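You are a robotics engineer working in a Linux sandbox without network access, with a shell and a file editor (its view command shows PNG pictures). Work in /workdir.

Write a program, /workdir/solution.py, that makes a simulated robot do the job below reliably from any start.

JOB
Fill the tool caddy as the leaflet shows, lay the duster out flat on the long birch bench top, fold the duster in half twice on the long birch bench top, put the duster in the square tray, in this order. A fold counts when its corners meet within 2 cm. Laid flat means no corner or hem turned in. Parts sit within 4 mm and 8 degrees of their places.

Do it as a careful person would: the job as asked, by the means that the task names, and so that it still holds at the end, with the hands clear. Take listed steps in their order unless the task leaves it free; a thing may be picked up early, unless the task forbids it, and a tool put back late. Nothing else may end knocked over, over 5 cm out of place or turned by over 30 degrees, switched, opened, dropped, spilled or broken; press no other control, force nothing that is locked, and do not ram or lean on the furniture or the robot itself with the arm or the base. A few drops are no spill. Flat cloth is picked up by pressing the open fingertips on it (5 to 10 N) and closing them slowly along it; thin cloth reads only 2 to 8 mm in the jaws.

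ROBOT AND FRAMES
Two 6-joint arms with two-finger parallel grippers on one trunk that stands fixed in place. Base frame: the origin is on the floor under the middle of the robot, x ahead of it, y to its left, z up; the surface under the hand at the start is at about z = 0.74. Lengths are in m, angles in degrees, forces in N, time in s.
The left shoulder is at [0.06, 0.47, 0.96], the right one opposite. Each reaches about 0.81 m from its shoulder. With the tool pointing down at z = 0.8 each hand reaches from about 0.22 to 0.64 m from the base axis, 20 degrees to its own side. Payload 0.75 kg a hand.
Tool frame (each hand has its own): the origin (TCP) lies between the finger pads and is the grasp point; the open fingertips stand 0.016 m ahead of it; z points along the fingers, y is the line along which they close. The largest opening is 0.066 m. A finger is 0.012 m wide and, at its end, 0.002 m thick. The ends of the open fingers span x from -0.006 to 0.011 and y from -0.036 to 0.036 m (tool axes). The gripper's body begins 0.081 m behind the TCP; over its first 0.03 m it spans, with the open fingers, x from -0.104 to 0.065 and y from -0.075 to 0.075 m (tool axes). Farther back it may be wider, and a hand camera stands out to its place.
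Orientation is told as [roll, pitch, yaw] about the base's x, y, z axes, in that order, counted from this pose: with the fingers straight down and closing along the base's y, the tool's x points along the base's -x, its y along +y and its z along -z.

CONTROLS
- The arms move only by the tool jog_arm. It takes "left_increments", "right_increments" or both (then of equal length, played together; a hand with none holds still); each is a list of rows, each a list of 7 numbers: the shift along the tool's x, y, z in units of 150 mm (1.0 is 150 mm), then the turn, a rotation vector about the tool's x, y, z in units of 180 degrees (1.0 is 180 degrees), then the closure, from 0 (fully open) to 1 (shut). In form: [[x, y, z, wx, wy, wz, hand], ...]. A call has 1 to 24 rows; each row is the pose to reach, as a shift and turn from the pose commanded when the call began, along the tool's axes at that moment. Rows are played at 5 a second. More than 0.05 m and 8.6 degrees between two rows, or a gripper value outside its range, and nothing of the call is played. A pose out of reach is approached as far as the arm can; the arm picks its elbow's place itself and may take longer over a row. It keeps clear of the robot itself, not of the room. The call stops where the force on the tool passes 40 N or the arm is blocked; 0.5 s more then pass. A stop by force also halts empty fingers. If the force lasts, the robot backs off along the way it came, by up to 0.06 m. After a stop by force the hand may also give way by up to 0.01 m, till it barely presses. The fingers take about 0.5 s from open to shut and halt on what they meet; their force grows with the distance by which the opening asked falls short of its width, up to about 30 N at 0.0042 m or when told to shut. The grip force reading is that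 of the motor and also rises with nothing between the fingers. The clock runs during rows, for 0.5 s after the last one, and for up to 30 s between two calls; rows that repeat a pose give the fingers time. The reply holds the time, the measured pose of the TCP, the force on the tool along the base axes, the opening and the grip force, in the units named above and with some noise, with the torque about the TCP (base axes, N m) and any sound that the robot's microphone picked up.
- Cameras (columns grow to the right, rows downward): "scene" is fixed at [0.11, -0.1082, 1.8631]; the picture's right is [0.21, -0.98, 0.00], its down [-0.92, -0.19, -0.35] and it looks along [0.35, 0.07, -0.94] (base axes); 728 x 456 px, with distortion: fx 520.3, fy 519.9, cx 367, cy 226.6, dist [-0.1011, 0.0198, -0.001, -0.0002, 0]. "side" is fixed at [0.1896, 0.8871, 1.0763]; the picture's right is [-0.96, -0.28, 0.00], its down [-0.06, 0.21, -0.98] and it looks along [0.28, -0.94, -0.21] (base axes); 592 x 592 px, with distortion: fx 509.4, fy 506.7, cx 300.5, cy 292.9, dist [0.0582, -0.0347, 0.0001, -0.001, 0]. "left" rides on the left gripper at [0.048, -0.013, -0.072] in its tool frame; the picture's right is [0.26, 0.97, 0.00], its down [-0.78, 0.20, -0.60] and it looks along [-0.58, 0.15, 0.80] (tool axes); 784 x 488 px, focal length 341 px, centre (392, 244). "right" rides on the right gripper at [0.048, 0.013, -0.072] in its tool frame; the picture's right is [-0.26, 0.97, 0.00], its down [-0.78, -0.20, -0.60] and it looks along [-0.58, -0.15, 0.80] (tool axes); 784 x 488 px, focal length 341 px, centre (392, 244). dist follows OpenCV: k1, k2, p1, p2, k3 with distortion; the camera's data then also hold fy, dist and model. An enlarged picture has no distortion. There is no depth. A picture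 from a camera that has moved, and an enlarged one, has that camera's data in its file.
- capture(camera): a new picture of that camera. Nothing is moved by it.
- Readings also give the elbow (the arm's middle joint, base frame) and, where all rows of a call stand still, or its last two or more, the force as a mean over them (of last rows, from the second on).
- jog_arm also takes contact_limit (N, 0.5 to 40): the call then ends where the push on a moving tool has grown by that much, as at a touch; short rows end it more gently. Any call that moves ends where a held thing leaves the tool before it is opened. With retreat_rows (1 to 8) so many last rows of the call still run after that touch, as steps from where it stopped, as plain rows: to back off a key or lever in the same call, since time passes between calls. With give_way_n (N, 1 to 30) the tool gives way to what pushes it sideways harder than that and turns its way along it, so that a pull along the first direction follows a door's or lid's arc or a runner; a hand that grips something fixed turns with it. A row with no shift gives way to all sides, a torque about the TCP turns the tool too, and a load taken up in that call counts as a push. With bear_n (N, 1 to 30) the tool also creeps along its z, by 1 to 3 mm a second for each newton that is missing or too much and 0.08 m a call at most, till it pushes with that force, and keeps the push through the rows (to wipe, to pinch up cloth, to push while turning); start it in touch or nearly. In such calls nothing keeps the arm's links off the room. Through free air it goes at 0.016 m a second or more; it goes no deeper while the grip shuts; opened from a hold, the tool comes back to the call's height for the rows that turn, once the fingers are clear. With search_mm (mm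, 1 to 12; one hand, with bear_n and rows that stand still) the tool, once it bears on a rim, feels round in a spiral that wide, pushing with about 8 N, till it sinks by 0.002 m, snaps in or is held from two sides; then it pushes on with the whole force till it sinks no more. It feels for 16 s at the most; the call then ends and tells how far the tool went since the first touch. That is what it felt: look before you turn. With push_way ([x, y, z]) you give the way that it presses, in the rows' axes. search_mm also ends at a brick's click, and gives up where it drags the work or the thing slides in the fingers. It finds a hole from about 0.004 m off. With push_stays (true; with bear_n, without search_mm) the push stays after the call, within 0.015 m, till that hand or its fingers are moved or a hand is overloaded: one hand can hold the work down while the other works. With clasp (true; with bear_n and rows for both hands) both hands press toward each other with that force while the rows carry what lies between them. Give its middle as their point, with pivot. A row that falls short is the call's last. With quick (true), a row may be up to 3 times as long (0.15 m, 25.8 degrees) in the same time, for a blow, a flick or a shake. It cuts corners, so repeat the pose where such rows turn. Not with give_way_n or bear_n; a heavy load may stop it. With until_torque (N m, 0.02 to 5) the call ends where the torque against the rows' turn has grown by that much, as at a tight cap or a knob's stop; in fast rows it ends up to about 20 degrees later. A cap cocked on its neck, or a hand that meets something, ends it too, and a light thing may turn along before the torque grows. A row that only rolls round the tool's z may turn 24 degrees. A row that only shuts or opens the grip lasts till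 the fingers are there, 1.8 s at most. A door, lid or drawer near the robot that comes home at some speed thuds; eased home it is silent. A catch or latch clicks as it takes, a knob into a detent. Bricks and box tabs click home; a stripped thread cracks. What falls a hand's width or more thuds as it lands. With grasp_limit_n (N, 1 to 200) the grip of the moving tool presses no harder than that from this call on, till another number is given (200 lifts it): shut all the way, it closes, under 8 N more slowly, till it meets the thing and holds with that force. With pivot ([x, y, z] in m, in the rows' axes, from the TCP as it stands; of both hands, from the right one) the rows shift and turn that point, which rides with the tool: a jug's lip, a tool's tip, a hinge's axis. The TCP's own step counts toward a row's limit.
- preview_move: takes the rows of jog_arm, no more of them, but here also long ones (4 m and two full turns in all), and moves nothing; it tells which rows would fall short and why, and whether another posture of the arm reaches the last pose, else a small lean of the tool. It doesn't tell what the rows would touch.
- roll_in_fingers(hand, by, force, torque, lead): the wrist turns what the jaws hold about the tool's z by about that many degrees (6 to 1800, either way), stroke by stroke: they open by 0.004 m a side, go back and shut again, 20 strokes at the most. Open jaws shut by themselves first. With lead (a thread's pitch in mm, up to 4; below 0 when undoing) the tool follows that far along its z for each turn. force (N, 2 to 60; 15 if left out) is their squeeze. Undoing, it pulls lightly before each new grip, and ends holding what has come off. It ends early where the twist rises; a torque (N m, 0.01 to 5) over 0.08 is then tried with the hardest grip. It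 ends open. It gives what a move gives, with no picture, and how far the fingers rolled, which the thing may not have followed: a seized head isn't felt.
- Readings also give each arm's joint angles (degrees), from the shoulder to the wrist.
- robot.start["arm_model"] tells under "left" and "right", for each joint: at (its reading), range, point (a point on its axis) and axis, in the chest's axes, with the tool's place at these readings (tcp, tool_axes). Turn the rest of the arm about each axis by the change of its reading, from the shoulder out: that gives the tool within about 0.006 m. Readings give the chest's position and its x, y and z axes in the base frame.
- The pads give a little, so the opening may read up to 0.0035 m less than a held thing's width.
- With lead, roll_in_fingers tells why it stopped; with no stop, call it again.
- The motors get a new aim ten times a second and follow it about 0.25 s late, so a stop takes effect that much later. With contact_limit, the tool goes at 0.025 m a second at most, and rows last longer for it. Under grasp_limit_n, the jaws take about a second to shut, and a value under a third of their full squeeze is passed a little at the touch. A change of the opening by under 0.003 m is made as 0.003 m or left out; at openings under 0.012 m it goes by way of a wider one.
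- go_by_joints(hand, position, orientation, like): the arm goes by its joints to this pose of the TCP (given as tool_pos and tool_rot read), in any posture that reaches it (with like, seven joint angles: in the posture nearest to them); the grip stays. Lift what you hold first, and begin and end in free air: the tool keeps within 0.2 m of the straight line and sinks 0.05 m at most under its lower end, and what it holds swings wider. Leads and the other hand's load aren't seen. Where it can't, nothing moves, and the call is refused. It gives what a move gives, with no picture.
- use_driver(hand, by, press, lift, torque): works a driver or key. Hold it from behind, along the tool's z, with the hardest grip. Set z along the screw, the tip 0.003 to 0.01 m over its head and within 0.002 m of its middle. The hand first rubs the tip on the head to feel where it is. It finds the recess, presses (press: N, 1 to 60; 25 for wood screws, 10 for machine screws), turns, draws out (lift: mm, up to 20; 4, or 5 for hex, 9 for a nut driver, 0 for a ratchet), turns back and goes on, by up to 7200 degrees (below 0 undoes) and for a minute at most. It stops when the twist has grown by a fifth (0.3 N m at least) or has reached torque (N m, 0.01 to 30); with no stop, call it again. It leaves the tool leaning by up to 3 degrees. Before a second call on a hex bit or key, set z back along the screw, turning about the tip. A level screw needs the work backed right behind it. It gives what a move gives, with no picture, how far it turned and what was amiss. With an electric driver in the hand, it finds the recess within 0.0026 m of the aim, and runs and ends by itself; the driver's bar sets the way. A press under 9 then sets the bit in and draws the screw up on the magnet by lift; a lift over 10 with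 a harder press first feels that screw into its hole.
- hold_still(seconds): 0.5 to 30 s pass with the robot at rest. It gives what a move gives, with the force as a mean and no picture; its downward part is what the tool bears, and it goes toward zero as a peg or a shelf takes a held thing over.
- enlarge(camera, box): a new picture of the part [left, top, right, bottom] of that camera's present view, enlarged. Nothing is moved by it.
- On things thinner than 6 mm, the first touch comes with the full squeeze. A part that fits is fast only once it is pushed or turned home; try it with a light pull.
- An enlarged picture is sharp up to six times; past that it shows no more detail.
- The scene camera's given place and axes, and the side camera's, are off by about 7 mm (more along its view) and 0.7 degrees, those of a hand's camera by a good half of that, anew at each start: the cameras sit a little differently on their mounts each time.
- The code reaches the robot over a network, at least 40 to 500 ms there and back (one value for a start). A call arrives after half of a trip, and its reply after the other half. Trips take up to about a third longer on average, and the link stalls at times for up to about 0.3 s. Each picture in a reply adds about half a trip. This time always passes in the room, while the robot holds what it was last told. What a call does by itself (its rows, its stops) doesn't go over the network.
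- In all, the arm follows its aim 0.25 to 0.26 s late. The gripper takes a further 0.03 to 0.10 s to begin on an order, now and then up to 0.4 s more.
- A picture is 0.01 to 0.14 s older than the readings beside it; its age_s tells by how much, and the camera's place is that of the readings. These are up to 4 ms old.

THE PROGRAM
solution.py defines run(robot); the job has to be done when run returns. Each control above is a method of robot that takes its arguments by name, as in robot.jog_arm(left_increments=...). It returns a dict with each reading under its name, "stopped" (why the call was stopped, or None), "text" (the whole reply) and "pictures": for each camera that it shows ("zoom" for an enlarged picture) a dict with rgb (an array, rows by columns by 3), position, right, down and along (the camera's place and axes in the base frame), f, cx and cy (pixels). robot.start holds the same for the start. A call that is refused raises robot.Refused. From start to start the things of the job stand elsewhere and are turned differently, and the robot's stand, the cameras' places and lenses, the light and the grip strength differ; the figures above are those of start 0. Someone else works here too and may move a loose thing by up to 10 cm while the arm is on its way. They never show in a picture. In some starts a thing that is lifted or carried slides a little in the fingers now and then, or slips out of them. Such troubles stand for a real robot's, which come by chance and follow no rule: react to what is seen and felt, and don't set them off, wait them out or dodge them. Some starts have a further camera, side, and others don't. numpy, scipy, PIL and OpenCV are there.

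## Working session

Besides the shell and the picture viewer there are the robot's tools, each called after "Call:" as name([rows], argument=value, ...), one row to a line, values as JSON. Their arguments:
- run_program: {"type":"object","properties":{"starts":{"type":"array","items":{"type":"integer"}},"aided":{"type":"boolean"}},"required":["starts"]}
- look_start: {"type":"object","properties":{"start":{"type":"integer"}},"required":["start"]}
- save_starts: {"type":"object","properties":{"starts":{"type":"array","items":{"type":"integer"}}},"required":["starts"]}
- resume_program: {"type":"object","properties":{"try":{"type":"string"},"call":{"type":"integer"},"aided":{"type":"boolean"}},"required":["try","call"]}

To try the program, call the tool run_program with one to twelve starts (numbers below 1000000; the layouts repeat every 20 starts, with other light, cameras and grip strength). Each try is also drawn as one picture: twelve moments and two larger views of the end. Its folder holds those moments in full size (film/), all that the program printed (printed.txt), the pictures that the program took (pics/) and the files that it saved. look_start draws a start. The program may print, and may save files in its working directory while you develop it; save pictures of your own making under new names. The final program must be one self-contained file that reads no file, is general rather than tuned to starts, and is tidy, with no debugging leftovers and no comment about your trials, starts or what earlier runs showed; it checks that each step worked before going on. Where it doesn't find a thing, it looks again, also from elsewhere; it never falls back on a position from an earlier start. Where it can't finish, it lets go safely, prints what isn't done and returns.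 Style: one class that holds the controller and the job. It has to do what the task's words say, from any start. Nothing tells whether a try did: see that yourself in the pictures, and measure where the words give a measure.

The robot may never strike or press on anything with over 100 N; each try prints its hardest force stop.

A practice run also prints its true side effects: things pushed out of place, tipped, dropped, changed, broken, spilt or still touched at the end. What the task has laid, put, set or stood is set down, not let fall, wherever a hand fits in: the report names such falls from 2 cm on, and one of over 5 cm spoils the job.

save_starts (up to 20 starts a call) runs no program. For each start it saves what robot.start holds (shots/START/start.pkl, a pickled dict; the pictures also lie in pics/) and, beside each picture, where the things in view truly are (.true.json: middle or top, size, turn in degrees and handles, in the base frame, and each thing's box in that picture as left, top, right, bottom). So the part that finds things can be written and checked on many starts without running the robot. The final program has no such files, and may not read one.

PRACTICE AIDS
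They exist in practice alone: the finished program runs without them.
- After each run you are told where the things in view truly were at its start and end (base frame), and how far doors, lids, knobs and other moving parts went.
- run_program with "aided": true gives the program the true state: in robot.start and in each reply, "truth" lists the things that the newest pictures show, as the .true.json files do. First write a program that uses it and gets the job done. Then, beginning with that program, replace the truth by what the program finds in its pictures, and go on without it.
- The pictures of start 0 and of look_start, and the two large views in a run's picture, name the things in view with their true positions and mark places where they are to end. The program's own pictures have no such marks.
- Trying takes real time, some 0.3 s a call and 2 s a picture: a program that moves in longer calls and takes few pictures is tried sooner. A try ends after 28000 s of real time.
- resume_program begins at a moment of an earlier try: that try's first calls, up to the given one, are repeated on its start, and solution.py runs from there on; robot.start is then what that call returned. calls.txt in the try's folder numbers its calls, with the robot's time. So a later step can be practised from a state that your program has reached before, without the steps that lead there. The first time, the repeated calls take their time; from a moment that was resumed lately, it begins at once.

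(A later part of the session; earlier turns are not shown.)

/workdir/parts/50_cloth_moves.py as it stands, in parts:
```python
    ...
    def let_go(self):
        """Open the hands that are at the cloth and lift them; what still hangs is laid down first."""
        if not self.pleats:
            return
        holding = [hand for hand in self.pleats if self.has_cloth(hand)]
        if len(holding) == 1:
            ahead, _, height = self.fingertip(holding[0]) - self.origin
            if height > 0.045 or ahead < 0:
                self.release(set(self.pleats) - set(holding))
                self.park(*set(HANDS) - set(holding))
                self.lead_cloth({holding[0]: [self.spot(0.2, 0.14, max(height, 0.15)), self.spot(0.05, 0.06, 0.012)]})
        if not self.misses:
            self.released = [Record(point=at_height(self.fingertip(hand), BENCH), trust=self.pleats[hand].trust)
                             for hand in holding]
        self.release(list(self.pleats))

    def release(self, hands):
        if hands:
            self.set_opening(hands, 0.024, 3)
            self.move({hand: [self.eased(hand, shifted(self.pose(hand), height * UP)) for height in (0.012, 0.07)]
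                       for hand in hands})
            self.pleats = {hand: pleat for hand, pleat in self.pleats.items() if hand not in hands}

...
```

```bash
cd /workdir; sed -i 's/self\.release(set(self.pleats)/self.unhand(set(self.pleats)/; s/self\.release(list(self.pleats))/self.unhand(list(self.pleats))/; s/def release(self, hands)/def unhand(self, hands)/' parts/50_cloth_moves.py; python build.py; cat parts/50_cloth_moves.py
```

```text
1897 lines 1857 final; 0 over 120

    # ---- Seeing and handling cloth ----

    def choose_ground(self):
        """Fix the near left corner of the square between board and tray on which the duster is laid."""
        board = carry(self.board, CORNERS * BOARD / 2)
        spare = board[:, 1].min() - carry(self.tray, CORNERS * TRAY / 2)[:, 1].max() - DUSTER
        self.origin = np.array([max(board[:, 0].min() - 0.01, STAND[0] + 0.09),
                                board[:, 1].min() - np.clip(spare / 2, 0.01, 0.025), BENCH])

    def spot(self, ahead, across, height=0.0):
        """A point over the duster's square, counted from its near left corner."""
        return self.origin + (ahead, -across, height)

    def find_cloth(self, middle, reach, cell):
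        """A view of the whole duster, a grid on the bench, its shades, and which of it is duster."""
        for _ in range(5):
            low, high = middle[:2] - reach, middle[:2] + reach
            view = self.look_down(low, high)
            grid = ground(low, high, BENCH + 0.003, cell)
            colours = np.nan_to_num(sample(view.shades, project(view, grid)))
            blue = colours[..., 1]
            yellow = np.median(blue[(blue < -0.1) & (blue > -0.5)]) - blue
            labels, _ = ndimage.label(ndimage.binary_opening(yellow > 0.17, iterations=2))
            sizes = np.bincount(labels[(labels > 0) & (yellow > 0.45)], minlength=1)
            mask = ndimage.binary_fill_holes(labels == sizes.argmax())
            if sizes.max() * cell ** 2 < 0.002:
                middle, reach = self.spot(0.25, 0.15), (0.4, 0.7)
            elif mask.sum() > mask[3:-3, 3:-3].sum() or np.max(reach) > 0.5:
                middle, reach = grid[mask].mean(0), 0.33
            else:
                return view, grid, colours, mask
        raise RuntimeError("the duster was not found")

    def see_cloth(self, middle=None, reach=0.3):
        """The duster's outline as seen from above, with its tips and its corners from the near left on."""
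        self.park(*set(HANDS) - set(self.pleats))
        cell = 0.001
        view, grid, colours, mask = self.find_cloth(self.spot(0.19, 0.19) if middle is None else middle, reach, cell)
        contour = max(cv2.findContours(np.uint8(mask), cv2.RETR_EXTERNAL, cv2.CHAIN_APPROX_NONE)[0],
                      key=len)[:, 0, ::-1]
        core = ndimage.binary_erosion(mask, iterations=4)
        cloth = Record(view=view, outline=grid[tuple(contour.T)], inside=grid[core], light=colours[core, 2],
                       middle=grid[mask].mean(0), share=mask.sum() * (cell / DUSTER) ** 2,
                       yaw=((cv2.minAreaRect(np.float32(contour))[2] + 45) % 90 - 45) * DEGREE)
        cover = cv2.filter2D(np.float32(mask), -1, annulus(0, 0.025, cell))[tuple(contour.T)]
        cover = ndimage.gaussian_filter1d(cover, 2, mode="wrap")
        peaks = (cover == ndimage.minimum_filter1d(cover, 41, mode="wrap")) & (cover < 0.45)
        cloth.tips = [self.describe_tip(cloth, index) for index in np.flatnonzero(peaks)]
        self.find_corners(cloth)
        return cloth

    def describe_tip(self, cloth, index):
        """A point of the outline, the way into the cloth, and how much it looks like a bare corner."""
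        point = cloth.outline[index]
        ways = [[unit(np.subtract(*cloth.outline.take(index + way * np.array(arc), 0, mode="wrap")))
                 for way in (-1, 1)] for arc in ((22, 4), (75, 25))]
        angle, broad = (np.degrees(np.arccos(np.clip(before @ after, -1, 1))) for before, after in ways)
        near = np.argsort(length(cloth.inside - point))[:400]
        square = max(np.exp(-((angle - 91) / 14) ** 2), 0.7 * np.exp(-((broad - 91) / 14) ** 2))
        return Record(point=point, index=index, angle=angle,
                      inward=unit(unit(cloth.inside[near].mean(0) - point) + sum(ways[0])),
                      trust=square * min(1.0, 0.04 / cloth.light[near].std()))

    def find_corners(self, cloth):
        """Where the duster's sides would meet, where its outline ends toward there, and the gaps between."""
        axes, corners, ends = turn(cloth.yaw * UP), [], []
        for signs in CORNERS:
            points = cloth.outline @ axes * signs
            near = length(points - points[points.sum(1).argmax()]) < 0.05
            corners.append(at_height(axes @ (points[near].max(0) * signs), BENCH))
            outward = cloth.outline @ turn(np.clip(cloth.yaw, -0.2, 0.2) * UP) @ signs
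            ends.append(at_height(cloth.outline[outward > outward.max() - 0.002].mean(0), BENCH))
        cloth.corners, cloth.ends = np.array(corners), np.array(ends)
        cloth.gaps = length((cloth.outline - cloth.corners[:, None])[..., :2]).min(1)
        cloth.sides = length(np.roll(cloth.corners, -1, 0) - cloth.corners)

    def fingertip(self, hand):
        return carry(self.pose(hand), FINGERTIP * UP)

    def outward(self, hand, point):
        return heading(point - self.links[hand].shoulder)

    def plan_pinch(self, hand, grip, along, other=None, either_way=False):
        """A pinch of a pleat with about the heading `along`, clear of all else; None if there is no room."""
        outward, point = self.outward(hand, grip.point), at_height(grip.point, BENCH)
        options = [(abs(lean) + 0.03 * swerve ** 2 + 12 * (1 - np.cos(along + (swerve + flip) * DEGREE - outward))
                    + (0 if either_way else flip / 4), along + (swerve + flip) * DEGREE, lean * DEGREE, swerve * DEGREE)
                   for swerve, flip, lean in product(range(-grip.leeway, grip.leeway + 1, 15), (0, 180),
                                                     range(-35, 36, 7))]
        points = self.gripper(grip.width)
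        for _, yaw, lean, swerve in sorted(options):
            axes = pointing(yaw, lean)
            axes = turn(np.cross(UP, axes[:, 1]) * (axes[:, 1] @ grip.dip)) @ axes
            pose = frame(point - FINGERTIP * axes[:, 2], axes)
            if self.slack(hand, pose, shifted(pose, 0.05 * UP)) > 0.03:
                outside = carry(pose, points)
                if self.clearance(outside, berth=grip.berth) > 0.002 and (
                        other is None or length(outside[:, None] - other.outside).min() > 0.04):
                    return Record(hand=hand, point=point, pose=pose, outside=outside, width=grip.width,
                                  trust=grip.trust, along=along, yaw=outward + wrapped(yaw - outward),
                                  sweep=at_height(axes[:, 1], 0) * (axes[:, 1] @ grip.still) * grip.width / 2,
                                  swerve=swerve, tilt=np.zeros(3))
        return None

    def plan_pair(self, left, right, insets=(0.0,)):
        """Pinches for both hands with their pleats in line, moved inward by the first insets that give room."""
        along, plans = unit(right.point - left.point), [None]
        for hand, grip in zip(HANDS, (left, right)):
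            options = (self.plan_pinch(hand, grip._replace(point=grip.point - SIDE[hand] * inset * along),
                                       heading(along), plans[-1]) for inset in insets)
            plans.append(next(filter(None, options), None))
            if plans[-1] is None:
                return None
        return plans[1:]

    def tip_grip(self, tip):
        """A deep grip just inside a tip."""
        depth = min(0.0125 / np.sin(tip.angle * DEGREE / 2 + 0.01), 0.024) + 0.005 * min(self.misses, 2)
        return Grip(tip.point + depth * tip.inward, 0.036, 75, tip.trust, berth=0.012)

    def hem_grip(self, cloth, corner, toward, trust=0.0, inset=0.016):
        """A shallow grip of the hem that runs from a corner toward a point."""
        along = unit(at_height(toward - corner, 0))
        inward = unit(np.cross(UP, along) * (np.cross(UP, along) @ (cloth.middle - corner)))
        point = cloth.outline[length(cloth.outline - corner - inset * along + 0.006 * inward).argmin()]
        return Grip(point + (0.004 + 0.004 * min(self.misses, 2)) * inward, 0.028, 30, trust, -2 * DEGREE * inward)

    def pressing(self, hand, pose, force):
        """The joint angles to command so that the fingertips press straight down at a pose."""
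        joints = self.inverse(hand, pose)
        sinks = np.array([carry(pose, FINGERTIP * UP)[2] - carry(self.forward(hand, joints + 0.001 * step),
                                                                 FINGERTIP * UP)[2] for step in np.eye(6)])
        return joints + JOINT_GIVE * force * sinks / 0.001

    def pinch(self, *plans, again=True):
        """Take the cloth with one or both hands, if need be `again`; tells whether all took it."""
        self.pleats.update({plan.hand: plan for plan in plans})
        self.park(*set(HANDS) - set(self.pleats))
        for plan in plans:
            self.closure[plan.hand] = 1 - plan.width / FULL_OPENING
        self.move({plan.hand: self.route(plan.hand, shifted(plan.pose, 0.05 * UP), 0.87) for plan in plans})
        self.gather(plans)
        if empty := [plan for plan in plans if again and not self.has_cloth(plan.hand)]:
            self.move({plan.hand: shifted(plan.pose, 0.035 * UP) for plan in empty}, stride=0.015)
            self.set_opening([plan.hand for plan in empty], empty[0].width + 0.006)
            self.gather(empty)
        taken = all(map(self.has_cloth, self.pleats))
        self.misses = 0 if taken else self.misses + 1
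        return taken

    def gather(self, plans, force=4):
        """Press the open fingertips on the cloth and close them along it."""
        self.move({plan.hand: shifted(plan.pose, 0.012 * UP) for plan in plans}, stride=0.015)
        lows, courses, closings = {}, {}, {}
        for plan in plans:
            hand = plan.hand
            self.trim(hand, FINGERTIP * UP, plan.point, 0.0015, 2)
            lows[hand] = shifted(self.pose(hand), UP * (BENCH - self.fingertip(hand)[2]))
            touch, press = self.inverse(hand, lows[hand]), self.pressing(hand, lows[hand], force)
            lows[hand] = shifted(lows[hand], plan.sweep)
            swept = self.pressing(hand, lows[hand], force)
            courses[hand] = [*np.linspace(self.joints(hand), touch, 3)[1:], *np.linspace(touch, press, 4), press,
                             *np.linspace(press, swept, 9), swept, swept]
            closings[hand] = np.r_[[self.closure[hand]] * 8, np.linspace(self.closure[hand], 1, 9), 1]
        if self.play(courses, closings, grasp_limit_n=25):
            self.play({hand: course[-3:] for hand, course in courses.items()})
        self.move({hand: shifted(low, 0.006 * UP) for hand, low in lows.items()}, stride=0.005)
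        self.pinched(*plans)

    def smooth(self, pin, outward):
        """Pin the cloth with one fingertip while the other one strokes it outward; tells if there was room."""
        hands = sorted(HANDS, key=lambda hand: length(pin - self.links[hand].shoulder))
        plans = (self.plan_pinch(hand, Grip(pin + outward * width / 2, width, leeway, 0.0, -2.5 * DEGREE * outward),
                                 heading(outward) + np.pi / 2, either_way=True)
                 for leeway, width, hand in product((15, 45), (0.066, 0.054), hands))
        plan = next(filter(None, plans), None)
        if plan:
            widths = np.linspace(0.004, plan.width, 10)
            outward = at_height(plan.pose[:3, 1], 0) * np.sign(plan.pose[:3, 1] @ outward)
            self.rub(plan.hand, [shifted(plan.pose, outward * (width - plan.width) / 2) for width in widths], widths)
        return plan is not None

    def corner_stroke(self, cloth, own):
        """Where to pin the duster and which way to stroke it, for a corner that is turned in."""
        outward = turn(cloth.yaw * UP) @ unit(CORNERS[own])
        return cloth.corners[own] - min(2 * cloth.gaps[own] + 0.015, 0.06) * outward, outward

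    def slide(self, cloth, shift, swing=0.0):
        """Press both fingertips on the duster near its leading edge, and draw and turn it on the bench."""
        way = unit(shift)
        point = cloth.middle + way * (((cloth.outline - cloth.middle) @ way).max() - 0.045)
        hands = sorted(HANDS, key=lambda hand: length(point - self.links[hand].shoulder))
        plans = (self.plan_pinch(hand, Grip(point, 0.06, 30), heading(way), either_way=True) for hand in hands)
        plan = next(filter(None, plans), None)
        if plan:
            hand, lever = plan.hand, plan.pose[:3, 3] - at_height(cloth.middle, BENCH)
            poses = [frame(plan.pose[:3, 3] + part * shift + turn(part * swing * UP) @ lever - lever,
                           turn(part * swing * UP) @ plan.pose[:3, :3])
                     for part in np.linspace(0, 1, 4 + int(length(shift) / 0.008))]
            self.rub(hand, poses, [plan.width] * len(poses))
            for grip in self.released:
                grip.point = grip.point + shift

    def rub(self, hand, poses, widths):
        """Press the fingertips lightly on the cloth, take them through poses and openings, and lift them."""
        self.park(*set(HANDS) - {hand})
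        self.closure[hand] = 1 - widths[0] / FULL_OPENING
        self.move({hand: self.route(hand, shifted(poses[0], 0.05 * UP), 0.85) + [shifted(poses[0], 0.015 * UP)]})
        rows = [self.pressing(hand, pose, 2) for pose in poses]
        self.play({hand: [*np.linspace(self.joints(hand), rows[0], 6)[1:], *rows, rows[-1]]},
                  {hand: 1 - np.r_[[widths[0]] * 5, widths, widths[-1]] / FULL_OPENING})
        self.move({hand: self.eased(hand, shifted(self.pose(hand), 0.05 * UP))}, stride=0.015)

    def has_cloth(self, hand):
        return 0.00025 < self.opening(hand) < 0.016

    def holding_pose(self, hand, point):
        """The tool pose with the fingertips at a point and the pleat about as wanted."""
        outward, pleat = self.outward(hand, point), self.pleats[hand]
        axes = turn(pleat.tilt) @ pointing(np.clip(pleat.yaw, outward - 2.3, outward + 2.3))
        return self.eased(hand, frame(point - FINGERTIP * axes[:, 2], axes), FINGERTIP, 0.06)

    def lead_cloth(self, paths, stride=0.025):
        """Take fingertips through points; tells whether the hands still have the cloth."""
        paths = {hand: list(path) for hand, path in paths.items()}
        for _ in range(3):
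            if not all(map(self.has_cloth, paths)):
                return False
            if not self.move({hand: [self.holding_pose(hand, point) for point in path]
                              for hand, path in paths.items()}, stride):
                break
            hand, path = next(iter(paths.items()))
            here = self.fingertip(hand)
            legs = [length(here - a) + length(here - b) - length(a - b) for a, b in zip(path, path[1:])]
            done = 1 + int(np.argmin(legs)) if legs and min(legs) < 0.01 else 0
            paths = {hand: path[done:] for hand, path in paths.items()}
        return all(map(self.has_cloth, paths))

    def let_go(self):
        """Open the hands that are at the cloth and lift them; what still hangs is laid down first."""
        if not self.pleats:
            return
        holding = [hand for hand in self.pleats if self.has_cloth(hand)]
        if len(holding) == 1:
            ahead, _, height = self.fingertip(holding[0]) - self.origin
            if height > 0.045 or ahead < 0:
                self.unhand(set(self.pleats) - set(holding))
                self.park(*set(HANDS) - set(holding))
                self.lead_cloth({holding[0]: [self.spot(0.2, 0.14, max(height, 0.15)), self.spot(0.05, 0.06, 0.012)]})
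        if not self.misses:
            self.released = [Record(point=at_height(self.fingertip(hand), BENCH), trust=self.pleats[hand].trust)
                             for hand in holding]
        self.unhand(list(self.pleats))

    def unhand(self, hands):
        if hands:
            self.set_opening(hands, 0.024, 3)
            self.move({hand: [self.eased(hand, shifted(self.pose(hand), height * UP)) for height in (0.012, 0.07)]
                       for hand in hands})
            self.pleats = {hand: pleat for hand, pleat in self.pleats.items() if hand not in hands}

    def drag_out(self, plan):
        """Let the duster hang from one tip and lay it out behind that tip."""
        if self.pinch(plan) and self.lead_cloth({"right": [self.fingertip("right") + 0.15 * UP]}):
            plan.yaw = wrapped(plan.yaw - plan.along - 50 * DEGREE) + 15 * DEGREE
            self.lead_cloth({"right": [self.spot(*point) for point in (
                (0.24, 0.28, 0.44), (0.42, 0.35, 0.44), (0.42, 0.33, 0.39),
                (0.3, 0.235, 0.3), (0.07, 0.075, 0.06), (0.02, 0.04, 0.012))]}, 0.031)
        self.let_go()

    def lead_pair(self, paths, span):
        """Take the hands, `span` apart, through the same points (ahead, height) or each through its own."""
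        paths = np.broadcast_to(paths, (2, *np.shape(paths)[-2:]))
        widths = np.sqrt(np.maximum(span ** 2 - length(paths[0] - paths[1]) ** 2, min(span, 0.2) ** 2))
        return self.lead_cloth({hand: [self.spot(ahead, (DUSTER + SIDE[hand] * width) / 2, height)
                                       for (ahead, height), width in zip(path, widths)]
                                for hand, path in zip(HANDS, paths)})

    def hoist(self, left, right):
        """Lift the pinched duster clear of the bench and draw it taut; tells how far apart the hands are."""
        apart = self.fingertip("right") - self.fingertip("left")
        span = min(length(apart) - 0.01, 0.265)
        middle = (self.fingertip("right") + self.fingertip("left")) / 2
        swing = wrapped(-np.pi / 2 - heading(apart))
        steps = 1 + int(abs(swing) / 0.5)
        for step in range(steps + 1):
            centre = middle + step / steps * (self.spot(0.12, DUSTER / 2) - middle)
            centre[2] = BENCH + 0.14 + 0.2 * step / steps
            half = span / 2 * turn(swing * step / steps * UP) @ unit(at_height(apart, 0))
            for plan in (left, right):
                plan.yaw += swing / steps * (step > 0)
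            self.lead_cloth({hand: [centre + SIDE[hand] * half] for hand in HANDS}, 0.031)
        for span in np.linspace(min(span + 0.012, 0.265), 0.266, 2 + int((0.255 - span) / 0.014)):
            self.lead_pair([(0.12, 0.34)], span)
            apart = length(self.fingertip("left") - self.fingertip("right"))
            if span - apart > 0.007:
                return apart
        return span

    def far_hem(self, cloth):
        """The middle of the duster's far hem, the way along it to the right, and the way beyond it."""
        along = unit(cloth.ends[2] - cloth.ends[3])
        return cloth.ends[2:].mean(0), along, np.cross(UP, along)

    def grip_depths(self, cloth):
        """How far the left and the right hand's fingertips are from the far hem."""
        middle, _, onward = self.far_hem(cloth)
        return np.array([(middle - self.fingertip(hand)) @ onward for hand in HANDS])

    def far_hem_is_whole(self, cloth):
        tips = [self.describe_tip(cloth, length(cloth.outline - end).argmin()) for end in cloth.ends[2:]]
        return 0.255 < length(cloth.ends[2] - cloth.ends[3]) < 0.31 and self.crookedness(cloth, *tips) < 0.02

    def spread(self, plans):
        """Hold the duster by two points and lay it down, square and taut, by drawing it toward the robot."""
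        if self.pinch(*plans):
            span = self.hoist(*plans)
            shoulder = self.links["left"].shoulder - self.origin
            far = min(0.36, self.board[0, 3] + 0.235 - self.origin[0],
                      shoulder[0] + np.sqrt(REACH ** 2 - (shoulder[1] + (DUSTER - span) / 2) ** 2))
            if self.lead_pair([(far - 0.06, 0.345), (far, 0.31), (far - 0.05, 0.255), (far - 0.135, 0.195),
                               (0.04, 0.06), (0.02, 0.02)], span):
                cloth = self.see_cloth()
                depths = self.grip_depths(cloth)
                self.say('hems', (DUSTER - depths) * 1000, round(cloth.yaw / DEGREE), round(span, 3), self.far_hem_is_whole(cloth))
                if self.far_hem_is_whole(cloth) and 0.13 < depths.min() < min(0.235, far - 0.095):
                    return self.fetch(span, depths)
                # Only a duster that lies broadly on the bench may be drawn as far as the bench's edge.
                broad = cloth.share > 0.55 and depths.min() > 0.2
                self.lead_pair([(np.clip(far - 0.335, -0.025, 0.02) if broad else 0.02, 0.01)], span)
        self.let_go()

    def reach_of_far_hem(self, cloth, spare):
        """How far ahead the far hem may lie for the left hand to get at its corner with some reach to spare."""
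        shoulder = self.links["left"].shoulder
        square = (PINCH_REACH - spare) ** 2 - (shoulder[1] - cloth.ends[3, 1] + 0.016) ** 2
        return np.clip(shoulder[0] + np.sqrt(max(square, 0.0)) - self.origin[0], 0.145 - 2 * spare, 0.19 - spare)

    def draw_near(self, span, depths, spare=0.0, goal=0.18):
        """Lift the held hem until the far one has slid within reach; gives the duster as it is seen then."""
        excess = np.minimum(depths - goal - 0.01, 0.1)
        for _ in range(4):
            if not self.lead_pair([[(-0.01 - min(more, 0.0), np.clip(more / 0.7, 0.012, 0.23))]
                                   for more in excess], span):
                return None
            cloth = self.see_cloth()
            misses = cloth.ends[:1:-1, 0] - self.origin[0] - self.reach_of_far_hem(cloth, spare)
            self.say('draw', excess * 1000, misses * 1000)
            if (misses < (0.005, 0.013)).all():
                break
            excess += 0.85 * misses
        return cloth

    def fetch(self, span, depths):
        """Draw the far hem within reach by the held one, and lay that one down in a loose fold."""
        if cloth := self.draw_near(span, depths, 0.015):
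            limit = cloth.ends[2:, 0].min() - self.origin[0] - 0.08
            self.lead_pair([[(ahead + min(0.7 * height * out, max(0.0, limit - ahead)), 0.012 + 0.7 * height * up)
                             for out, up in ((0, 1), (0.5, 0.75), (1, 0.05))]
                            for ahead, _, height in (self.fingertip(hand) - self.origin for hand in HANDS)], span)
        self.let_go()
        cloth = self.see_cloth()
        for own in (2, 3):
            if 0.012 < cloth.gaps[own] < 0.04:
                self.say('SMOOTH', own, own)
                self.smooth(*self.corner_stroke(cloth, own))
        self.released, self.fetched = [Record(point=end, trust=0.0) for end in cloth.ends[:2]], True

    def take_near_hem(self, plans, again=True):
        """Pinch the near corners and hold them square; tells how far apart they are, or None."""
        if not self.pinch(*plans, again=again):
            return None
        apart = plans[1].point - plans[0].point
        for plan in plans:
            plan.yaw += wrapped(-np.pi / 2 - heading(apart))
        return min(length(apart), 0.268)
```

```bash
cd /workdir; cat parts/70_fold.py parts/80_work.py
```

```text
    # ---- Folding the duster and putting it away ----

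    def edge_grip(self, cloth, corner, toward, inset, lip, width, dip, still=0.5):
        """A grip of the edge from a corner toward a point, with the outer fingertip `lip` beyond it."""
        along = unit(at_height(toward - corner, 0))
        inward = unit(np.cross(UP, along) * (np.cross(UP, along) @ (cloth.middle - corner)))
        point = cloth.outline[length(cloth.outline - corner - inset * along + 0.006 * inward).argmin()]
        width += 0.003 * min(self.misses, 2)
        return Grip(point + (width / 2 - lip) * inward, width, 0, 0.0, -dip * DEGREE * inward, still * inward, 0.0)

    def room(self, cloth):
        """How far the duster stays from the board on its left and from the tray on its right."""
        return [((np.abs(carry(np.linalg.inv(pose), cloth.outline)[:, :2]) - size[:2] / 2).max(1)).min()
                for pose, size in ((self.board, BOARD), (self.tray, TRAY))]

    def arrange(self, cloth, need):
        """Slide the duster square and clear of the board, with the room it needs before the tray."""
        for _ in range(3):
            left, right = self.room(cloth)
            shift = (left - max(0.004, min((left + right) / 2, left + right - need - 0.005))) * np.array([0, 1, 0])
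            shift[0] = max(0.0, self.origin[0] - cloth.corners[:2, 0].min())
            self.say('room', round(left * 1000), round(right * 1000), shift * 1000, round(cloth.yaw / DEGREE))
            square = abs(cloth.yaw) < 8 * DEGREE
            if min(left, right - need) > 0 and shift[0] < 0.025 and square or length(shift) < 0.005:
                break
            self.slide(cloth, shift + 0.005 * unit(shift), -cloth.yaw)
            cloth = self.see_cloth()
        return cloth

    def extent(self, cloth, way, places):
        """How far a straight edge of the partly hidden duster lies along a way, level with some places."""
        across = np.cross(way, UP)
        bands = np.round((cloth.outline - cloth.middle) @ across / 0.005) * 0.005
        levels, edge = np.array([(band, (cloth.outline[bands == band] @ way).max())
                                 for band in np.unique(bands)]).T
        shown = edge > np.percentile(edge, 90) - 0.022
        line = least_squares(lambda line: np.r_[(np.polyval(line, levels) - edge)[shown], 0.04 * line[0]],
                             [0, np.percentile(edge, 80)], loss="cauchy", f_scale=0.002).x
        return np.polyval(line, (places - cloth.middle) @ across)

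    def hem_insets(self, cloth, corners, aside=0.0):
        """How far inside some corners the dark line of an upper layer's edge shows, less `aside` at the sides."""
        half = np.ptp(cloth.outline, axis=0)[:2] / 2 + 0.02
        low, high = cloth.middle[:2] - half, cloth.middle[:2] + half
        view, grid = self.look_down(low, high), ground(low, high, BENCH + 0.003, 0.0008)
        light = np.nan_to_num(sample(view.shades, project(view, grid))) @ (1 / 6, -1 / 3, 1)
        xx, xy, yy = (4 * ndimage.gaussian_filter(light, 2, order) for order in ((2, 0), (1, 1), (0, 2)))
        ridge = (xx + yy) / 2 + np.hypot((xx - yy) / 2, xy)
        lines = grid[(ridge > 0.03) & (ridge > 0.75 * ndimage.maximum_filter(ridge, 5))]
        insets = ((cloth.corners[corners] - lines[:, None]) @ turn(cloth.yaw * UP) * CORNERS[corners])[..., :2]
        return ((insets - (0, aside)).min(-1) * (insets.max(-1) < 0.04)).max(0, initial=0.0)

    def take_for_folding(self, cloth, inset):
        """Pinch the near hem and draw the far one within reach.

        Gives the duster as it is seen then, the hands' span, and how much cloth lies beyond each grip.
        """
        grips = [self.edge_grip(cloth, *cloth.ends[pair], inset, 0.007, 0.028, 2) for pair in ([0, 1], [1, 0])]
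        pairs = (self.plan_pair(*(grip._replace(leeway=leeway) for grip, leeway in zip(grips, leeways)))
                 for leeways in ((0, 0), (15, 0), (0, 15), (15, 15), (30, 30)))
        plans = next(filter(None, pairs), None)
        sides, goal = length(cloth.ends[:2] - cloth.ends[:1:-1]), self.reach_of_far_hem(cloth, 0.0)
        self.say('hem sides', sides * 1000, ((cloth.ends - self.origin)[:, :2] * [1000, -1000]).round().astype(int).tolist()); self.meet('flat')
        span = plans and self.take_near_hem(plans, again=False)
        if span and self.lead_cloth({plan.hand: [plan.point + (-0.008, 0, 0.012)] for plan in plans}):
            depths = self.grip_depths(self.see_cloth())
            self.say('hems', (sides - depths) * 1000)
            if (sides - depths).max() < 0.024 and (cloth := self.draw_near(span, depths, goal=goal)):
                return cloth, span, sides - depths
        return None

    def lay_on_far_hem(self, cloth, span, hems):
        """Bring the held hem close to the far one, then as much farther as puts the fold in the middle."""
        middle, along, onward = self.far_hem(cloth)
        for plan in self.pleats.values():
            plan.yaw += heading(onward) - 2 * plan.swerve
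        aims = (middle + np.outer([-span / 2 - STAGGER, span / 2 - STAGGER], along)
                - np.outer(hems + 0.025 + np.array([0.75, -0.75]) * STAGGER, onward))
        path = [height * UP - short * onward
                for short, height in ((0.115, 0.11), (0.07, 0.095), (0.03, 0.05), (0.0, 0.016))]
        if not self.lead_cloth({hand: aim + path for hand, aim in zip(HANDS, aims)}, 0.015):
            return False
        held = self.see_cloth()
        far = middle @ onward + np.clip(self.extent(held, onward, aims) - middle @ onward, -0.005, 0.012)
        under = far + self.extent(held, -onward, aims)
        spare = under - DUSTER / 2 - np.array([0.375, -0.375]) * STAGGER
        spare = np.clip(spare * (np.abs(spare) < 0.035), -0.008, 0.014)
        advances = 0.018 + 0.6 * spare + 0.65 * spare.mean()
        self.say('under', under * 1000, 'drift', (far - middle @ onward) * 1000, 'adv', advances * 1000)
        laid = self.lead_cloth({hand: [aim + part * advance * onward + height * UP
                                       for part, height in ((0.3, 0.025), (1, 0.025), (1, 0.009))]
                                for hand, aim, advance in zip(HANDS, aims, advances)}, 0.012)
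        self.tails('fold1'); self.under(far, onward, aims)
        return laid

    def smooth_strip(self, cloth, corners):
        """Stroke the upper layer out over some of the strip's far corners."""
        for own in corners:
            inward = unit(cloth.corners[5 - own] - cloth.corners[own])
            back = unit(cloth.corners[3 - own] - cloth.corners[own])
            self.smooth(cloth.corners[own] + 0.056 * back + 0.036 * inward, -back); self.meet('s')
            self.smooth(cloth.corners[own] + 0.038 * back + 0.038 * inward, -unit(back + inward)); self.meet('s')

    def fold_away(self, cloth):
        """Take the near hem, draw the far half within reach, and lay the hem on the far one."""
        taken = self.take_for_folding(self.arrange(cloth, 0.003), 0.036)
        laid = taken and self.lay_on_far_hem(*taken)
        self.let_go()
        if laid:
            cloth = self.see_cloth(); self.meet('raw1'); self.detail(cloth, 'raw1')
            self.smooth_strip(cloth, (3, 2))
            cloth = self.see_cloth(); self.meet('pre1'); self.detail(cloth, 'pre1')
            self.smooth_strip(cloth, [own for own, inset in zip((3, 2), self.hem_insets(cloth, [3, 2], 0.004))
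                                      if inset > 0.012 or cloth.gaps[own] > 0.009])

    def lay_on_left_end(self, cloth, strip, inset):
        """Bring the held end close to the left one, then as much farther as puts the fold in the middle."""
        plan, onward = self.pleats["right"], unit(strip[1] - strip[0])
        left_end = cloth.corners[3] + (inset - 0.003) * np.cross(UP, onward)
        hem = length(strip[1] - strip[0]) - (left_end - self.fingertip("right")) @ onward
        self.say('hem', round(hem * 1000), round(length(strip[1] - strip[0]) * 1000))
        aim = left_end - ((hem + 0.032) / 2 + 0.016) * onward
        self.lead_cloth({"right": [aim - short * onward + height * UP for short, height in (
            (0.17, 0.04), (0.13, 0.085), (0.09, 0.095))]}, 0.015)
        for short, height, tilt in ((0.05, 0.08, 20), (0.018, 0.045, 30), (0.0, 0.018, 30)):
            plan.tilt = tilt * DEGREE * np.cross(UP, onward)
            if not self.lead_cloth({"right": [aim - short * onward + height * UP]}, 0.015):
                return False
        under = left_end @ onward + self.extent(self.see_cloth(), -onward, aim)
        spare = under - DUSTER / 2
        advance = np.clip(0.023 + 1.2 * spare * (abs(spare) < 0.03), 0.014, 0.04)
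        self.say('under', round(under * 1000), 'adv', round(advance * 1000))
        laid = self.lead_cloth({"right": [aim + advance * onward + height * UP for height in (0.024, 0.014)]}, 0.012)
        self.tails('fold2'); self.under(left_end @ onward, onward, aim)
        return laid

    def smooth_packet(self, cloth):
        """Stroke the upper layers out over the packet's left edge and its open corner."""
        onward = unit(cloth.corners[3] - cloth.corners[2])
        inward = np.cross(UP, onward)
        self.smooth(cloth.corners[[0, 3]].mean(0) - 0.06 * onward, onward); self.meet('s')
        self.smooth(cloth.corners[3] - 0.04 * onward + 0.04 * inward, unit(onward - inward))

    def fold_across(self, cloth, inset=0.065):
        """Take the middle of the strip's right end and lay it on the left end."""
        cloth = self.arrange(cloth, 0.018)
        onward = unit(cloth.corners[3] - cloth.corners[2])
        grip = self.edge_grip(cloth, cloth.corners[2], cloth.corners[1], inset, 0.004, 0.04, 3.5)
        plan = self.plan_pinch("right", grip, heading(onward) + np.pi / 2, either_way=True)
        laid = (plan and self.pinch(plan, again=False) and self.opening("right") < 0.006
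                and self.lead_cloth({"right": [plan.point - 0.008 * onward + 0.012 * UP]})
                and self.lay_on_left_end(self.see_cloth(), cloth.corners[2:], inset))
        self.let_go()
        if laid:
            cloth = self.see_cloth(); self.meet('raw2'); self.detail(cloth, 'raw2')
            self.smooth_packet(cloth)
            cloth = self.see_cloth(); self.meet('pre2'); self.detail(cloth, 'pre2')
            if self.hem_insets(cloth, [3])[0] > 0.014 or cloth.gaps[3] > 0.009:
                self.smooth_packet(cloth)

    def overhang(self, cloth):
        """The shift that would bring the duster clear of the tray's walls."""
        points = carry(np.linalg.inv(self.tray), cloth.outline)
        shift = np.maximum(0, -0.104 - points.min(0)) - np.maximum(0, points.max(0) - 0.104)
        return self.tray[:3, :3] @ at_height(shift, 0)

    def put_away(self, cloth):
        """Take the packet by its closed corner, where the folds tie all layers, and draw it into the tray."""
        if 0 < length(shift := self.overhang(cloth)) < 0.04:
            return self.slide(cloth, shift + 0.015 * unit(shift))
        outward = unit(cloth.corners[1] - cloth.corners[3])
        grip = Grip(cloth.corners[1] - (0.022 + 0.002 * min(self.misses, 2)) * outward, 0.06, 0)
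        plan = self.plan_pinch("right", grip, heading(outward), either_way=True)
        if plan and self.pinch(plan, again=False):
            self.meet('held')
            self.lead_cloth({"right": [self.fingertip("right") + 0.015 * outward + 0.05 * UP]}, 0.02)
            yaw, floor = plan.yaw - heading(outward), shifted(self.tray, UP * (BENCH - self.tray[2, 3]))
            for facing, path in (((0, -1, 0), [(0, 0.15, 0.06), (0.03, 0.04, 0.06)]),
                                 ((-1, -1, 0), [(-0.02, -0.02, 0.05), (-0.064, -0.064, 0.02)])):
                plan.yaw += wrapped(yaw + heading(floor[:3, :3] @ facing) - plan.yaw)
                self.lead_cloth({"right": carry(floor, path)}, 0.022)
        self.let_go()

    # ---- The job ----

    def is_strip(self, cloth, leeway):
        """Whether the duster is folded once, with both layers reaching into its far corners."""
        ends, sides = cloth.sides[1::2], cloth.sides[::2]
        self.say('strip', cloth.sides * 1000, cloth.gaps * 1000, self.hem_insets(cloth, [3, 2]) * 1000)
        return (abs(cloth.share - 0.485) < 0.03 + 3 * leeway and np.abs(sides - 0.296).max() < 0.013 + leeway
                and np.abs(ends - 0.148).max() < 0.0055 + leeway
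                and (cloth.gaps < np.array([0.02, 0.02, 0.009, 0.009]) + leeway).all()
                and self.hem_insets(cloth, [3, 2], 0.004).max() < 0.012 + 1.5 * leeway)

    def is_packet(self, cloth, leeway):
        """Whether the duster is folded twice, with all layers reaching into its far left corner."""
        self.say('packet', cloth.sides * 1000, cloth.gaps * 1000, self.hem_insets(cloth, [3]) * 1000)
        return (abs(cloth.share - 0.25) < 0.035 + 2 * leeway and np.abs(cloth.sides - 0.1495).max() < 0.0075 + leeway
                and (cloth.gaps < np.array([0.02, 0.025, 0.02, 0.009]) + leeway).all()
                and self.hem_insets(cloth, [3])[0] < 0.014 + 1.5 * leeway)

    def is_stowed(self, cloth, leeway):
        return length(self.overhang(cloth)) < 0.005 and self.is_packet(cloth, leeway + 0.001)

    def advance(self, cloth, step, ready, done, leeway):
        """Do a step, and again while it leaves the duster as it was; gives the duster if it is done."""
        for _ in range(4):
            self.find_tray()
            step(cloth)
            cloth = self.see_cloth(self.tray[:3, 3] if step == self.put_away else None)
            self.meet(step.__name__); self.detail(cloth, step.__name__); self.mark(f'g{self.n}')
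            if done(cloth, leeway):
                self.say('PASS', step.__name__)
                return cloth
            if not ready(cloth, leeway + 0.003) or step == self.put_away and not self.overhang(cloth).any():
                break
        self.say('FAIL', step.__name__)
        if cloth.share < 0.56:  # The corners that folds have made are of no use for laying the duster out.
            self.released = [Record(point=corner, trust=0.0) for corner in cloth.corners[:2 + (cloth.share < 0.33)]]
        return None

    def do_duster(self):
        """Take the duster from stage to stage; where one is spoiled, begin again by laying it flat."""
        stages = ((self.fold_away, self.is_flat, self.is_strip), (self.fold_across, self.is_strip, self.is_packet),
                  (self.put_away, self.is_packet, self.is_stowed))
        for leeway in LEEWAYS:
            self.undone = STEPS[1:]
            cloth = self.flatten(); self.mark(f'flat{self.n}')
            for stage in stages:
                self.undone = self.undone[1:]
                if not (cloth := self.advance(cloth, *stage, leeway)):
                    break
            else:
                return
        raise RuntimeError("the folds did not come out true")

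    def work(self):
        try:
            self.prepare()
            self.fill_caddy(); self.mark('caddy')
            self.do_duster()
            self.fill_caddy()
            self.undone = []
        except (RuntimeError, self.robot.Refused) as trouble:
            print(f"Stopped: {trouble}. Not done: {', '.join(self.undone)}."); self.say('TROUBLE', repr(trouble))
            self.let_go()
        else:
            print("The caddy is filled, and the duster lies folded twice in the tray.")
        self.park(*HANDS)


def run(robot):
    Job(robot).work()
```

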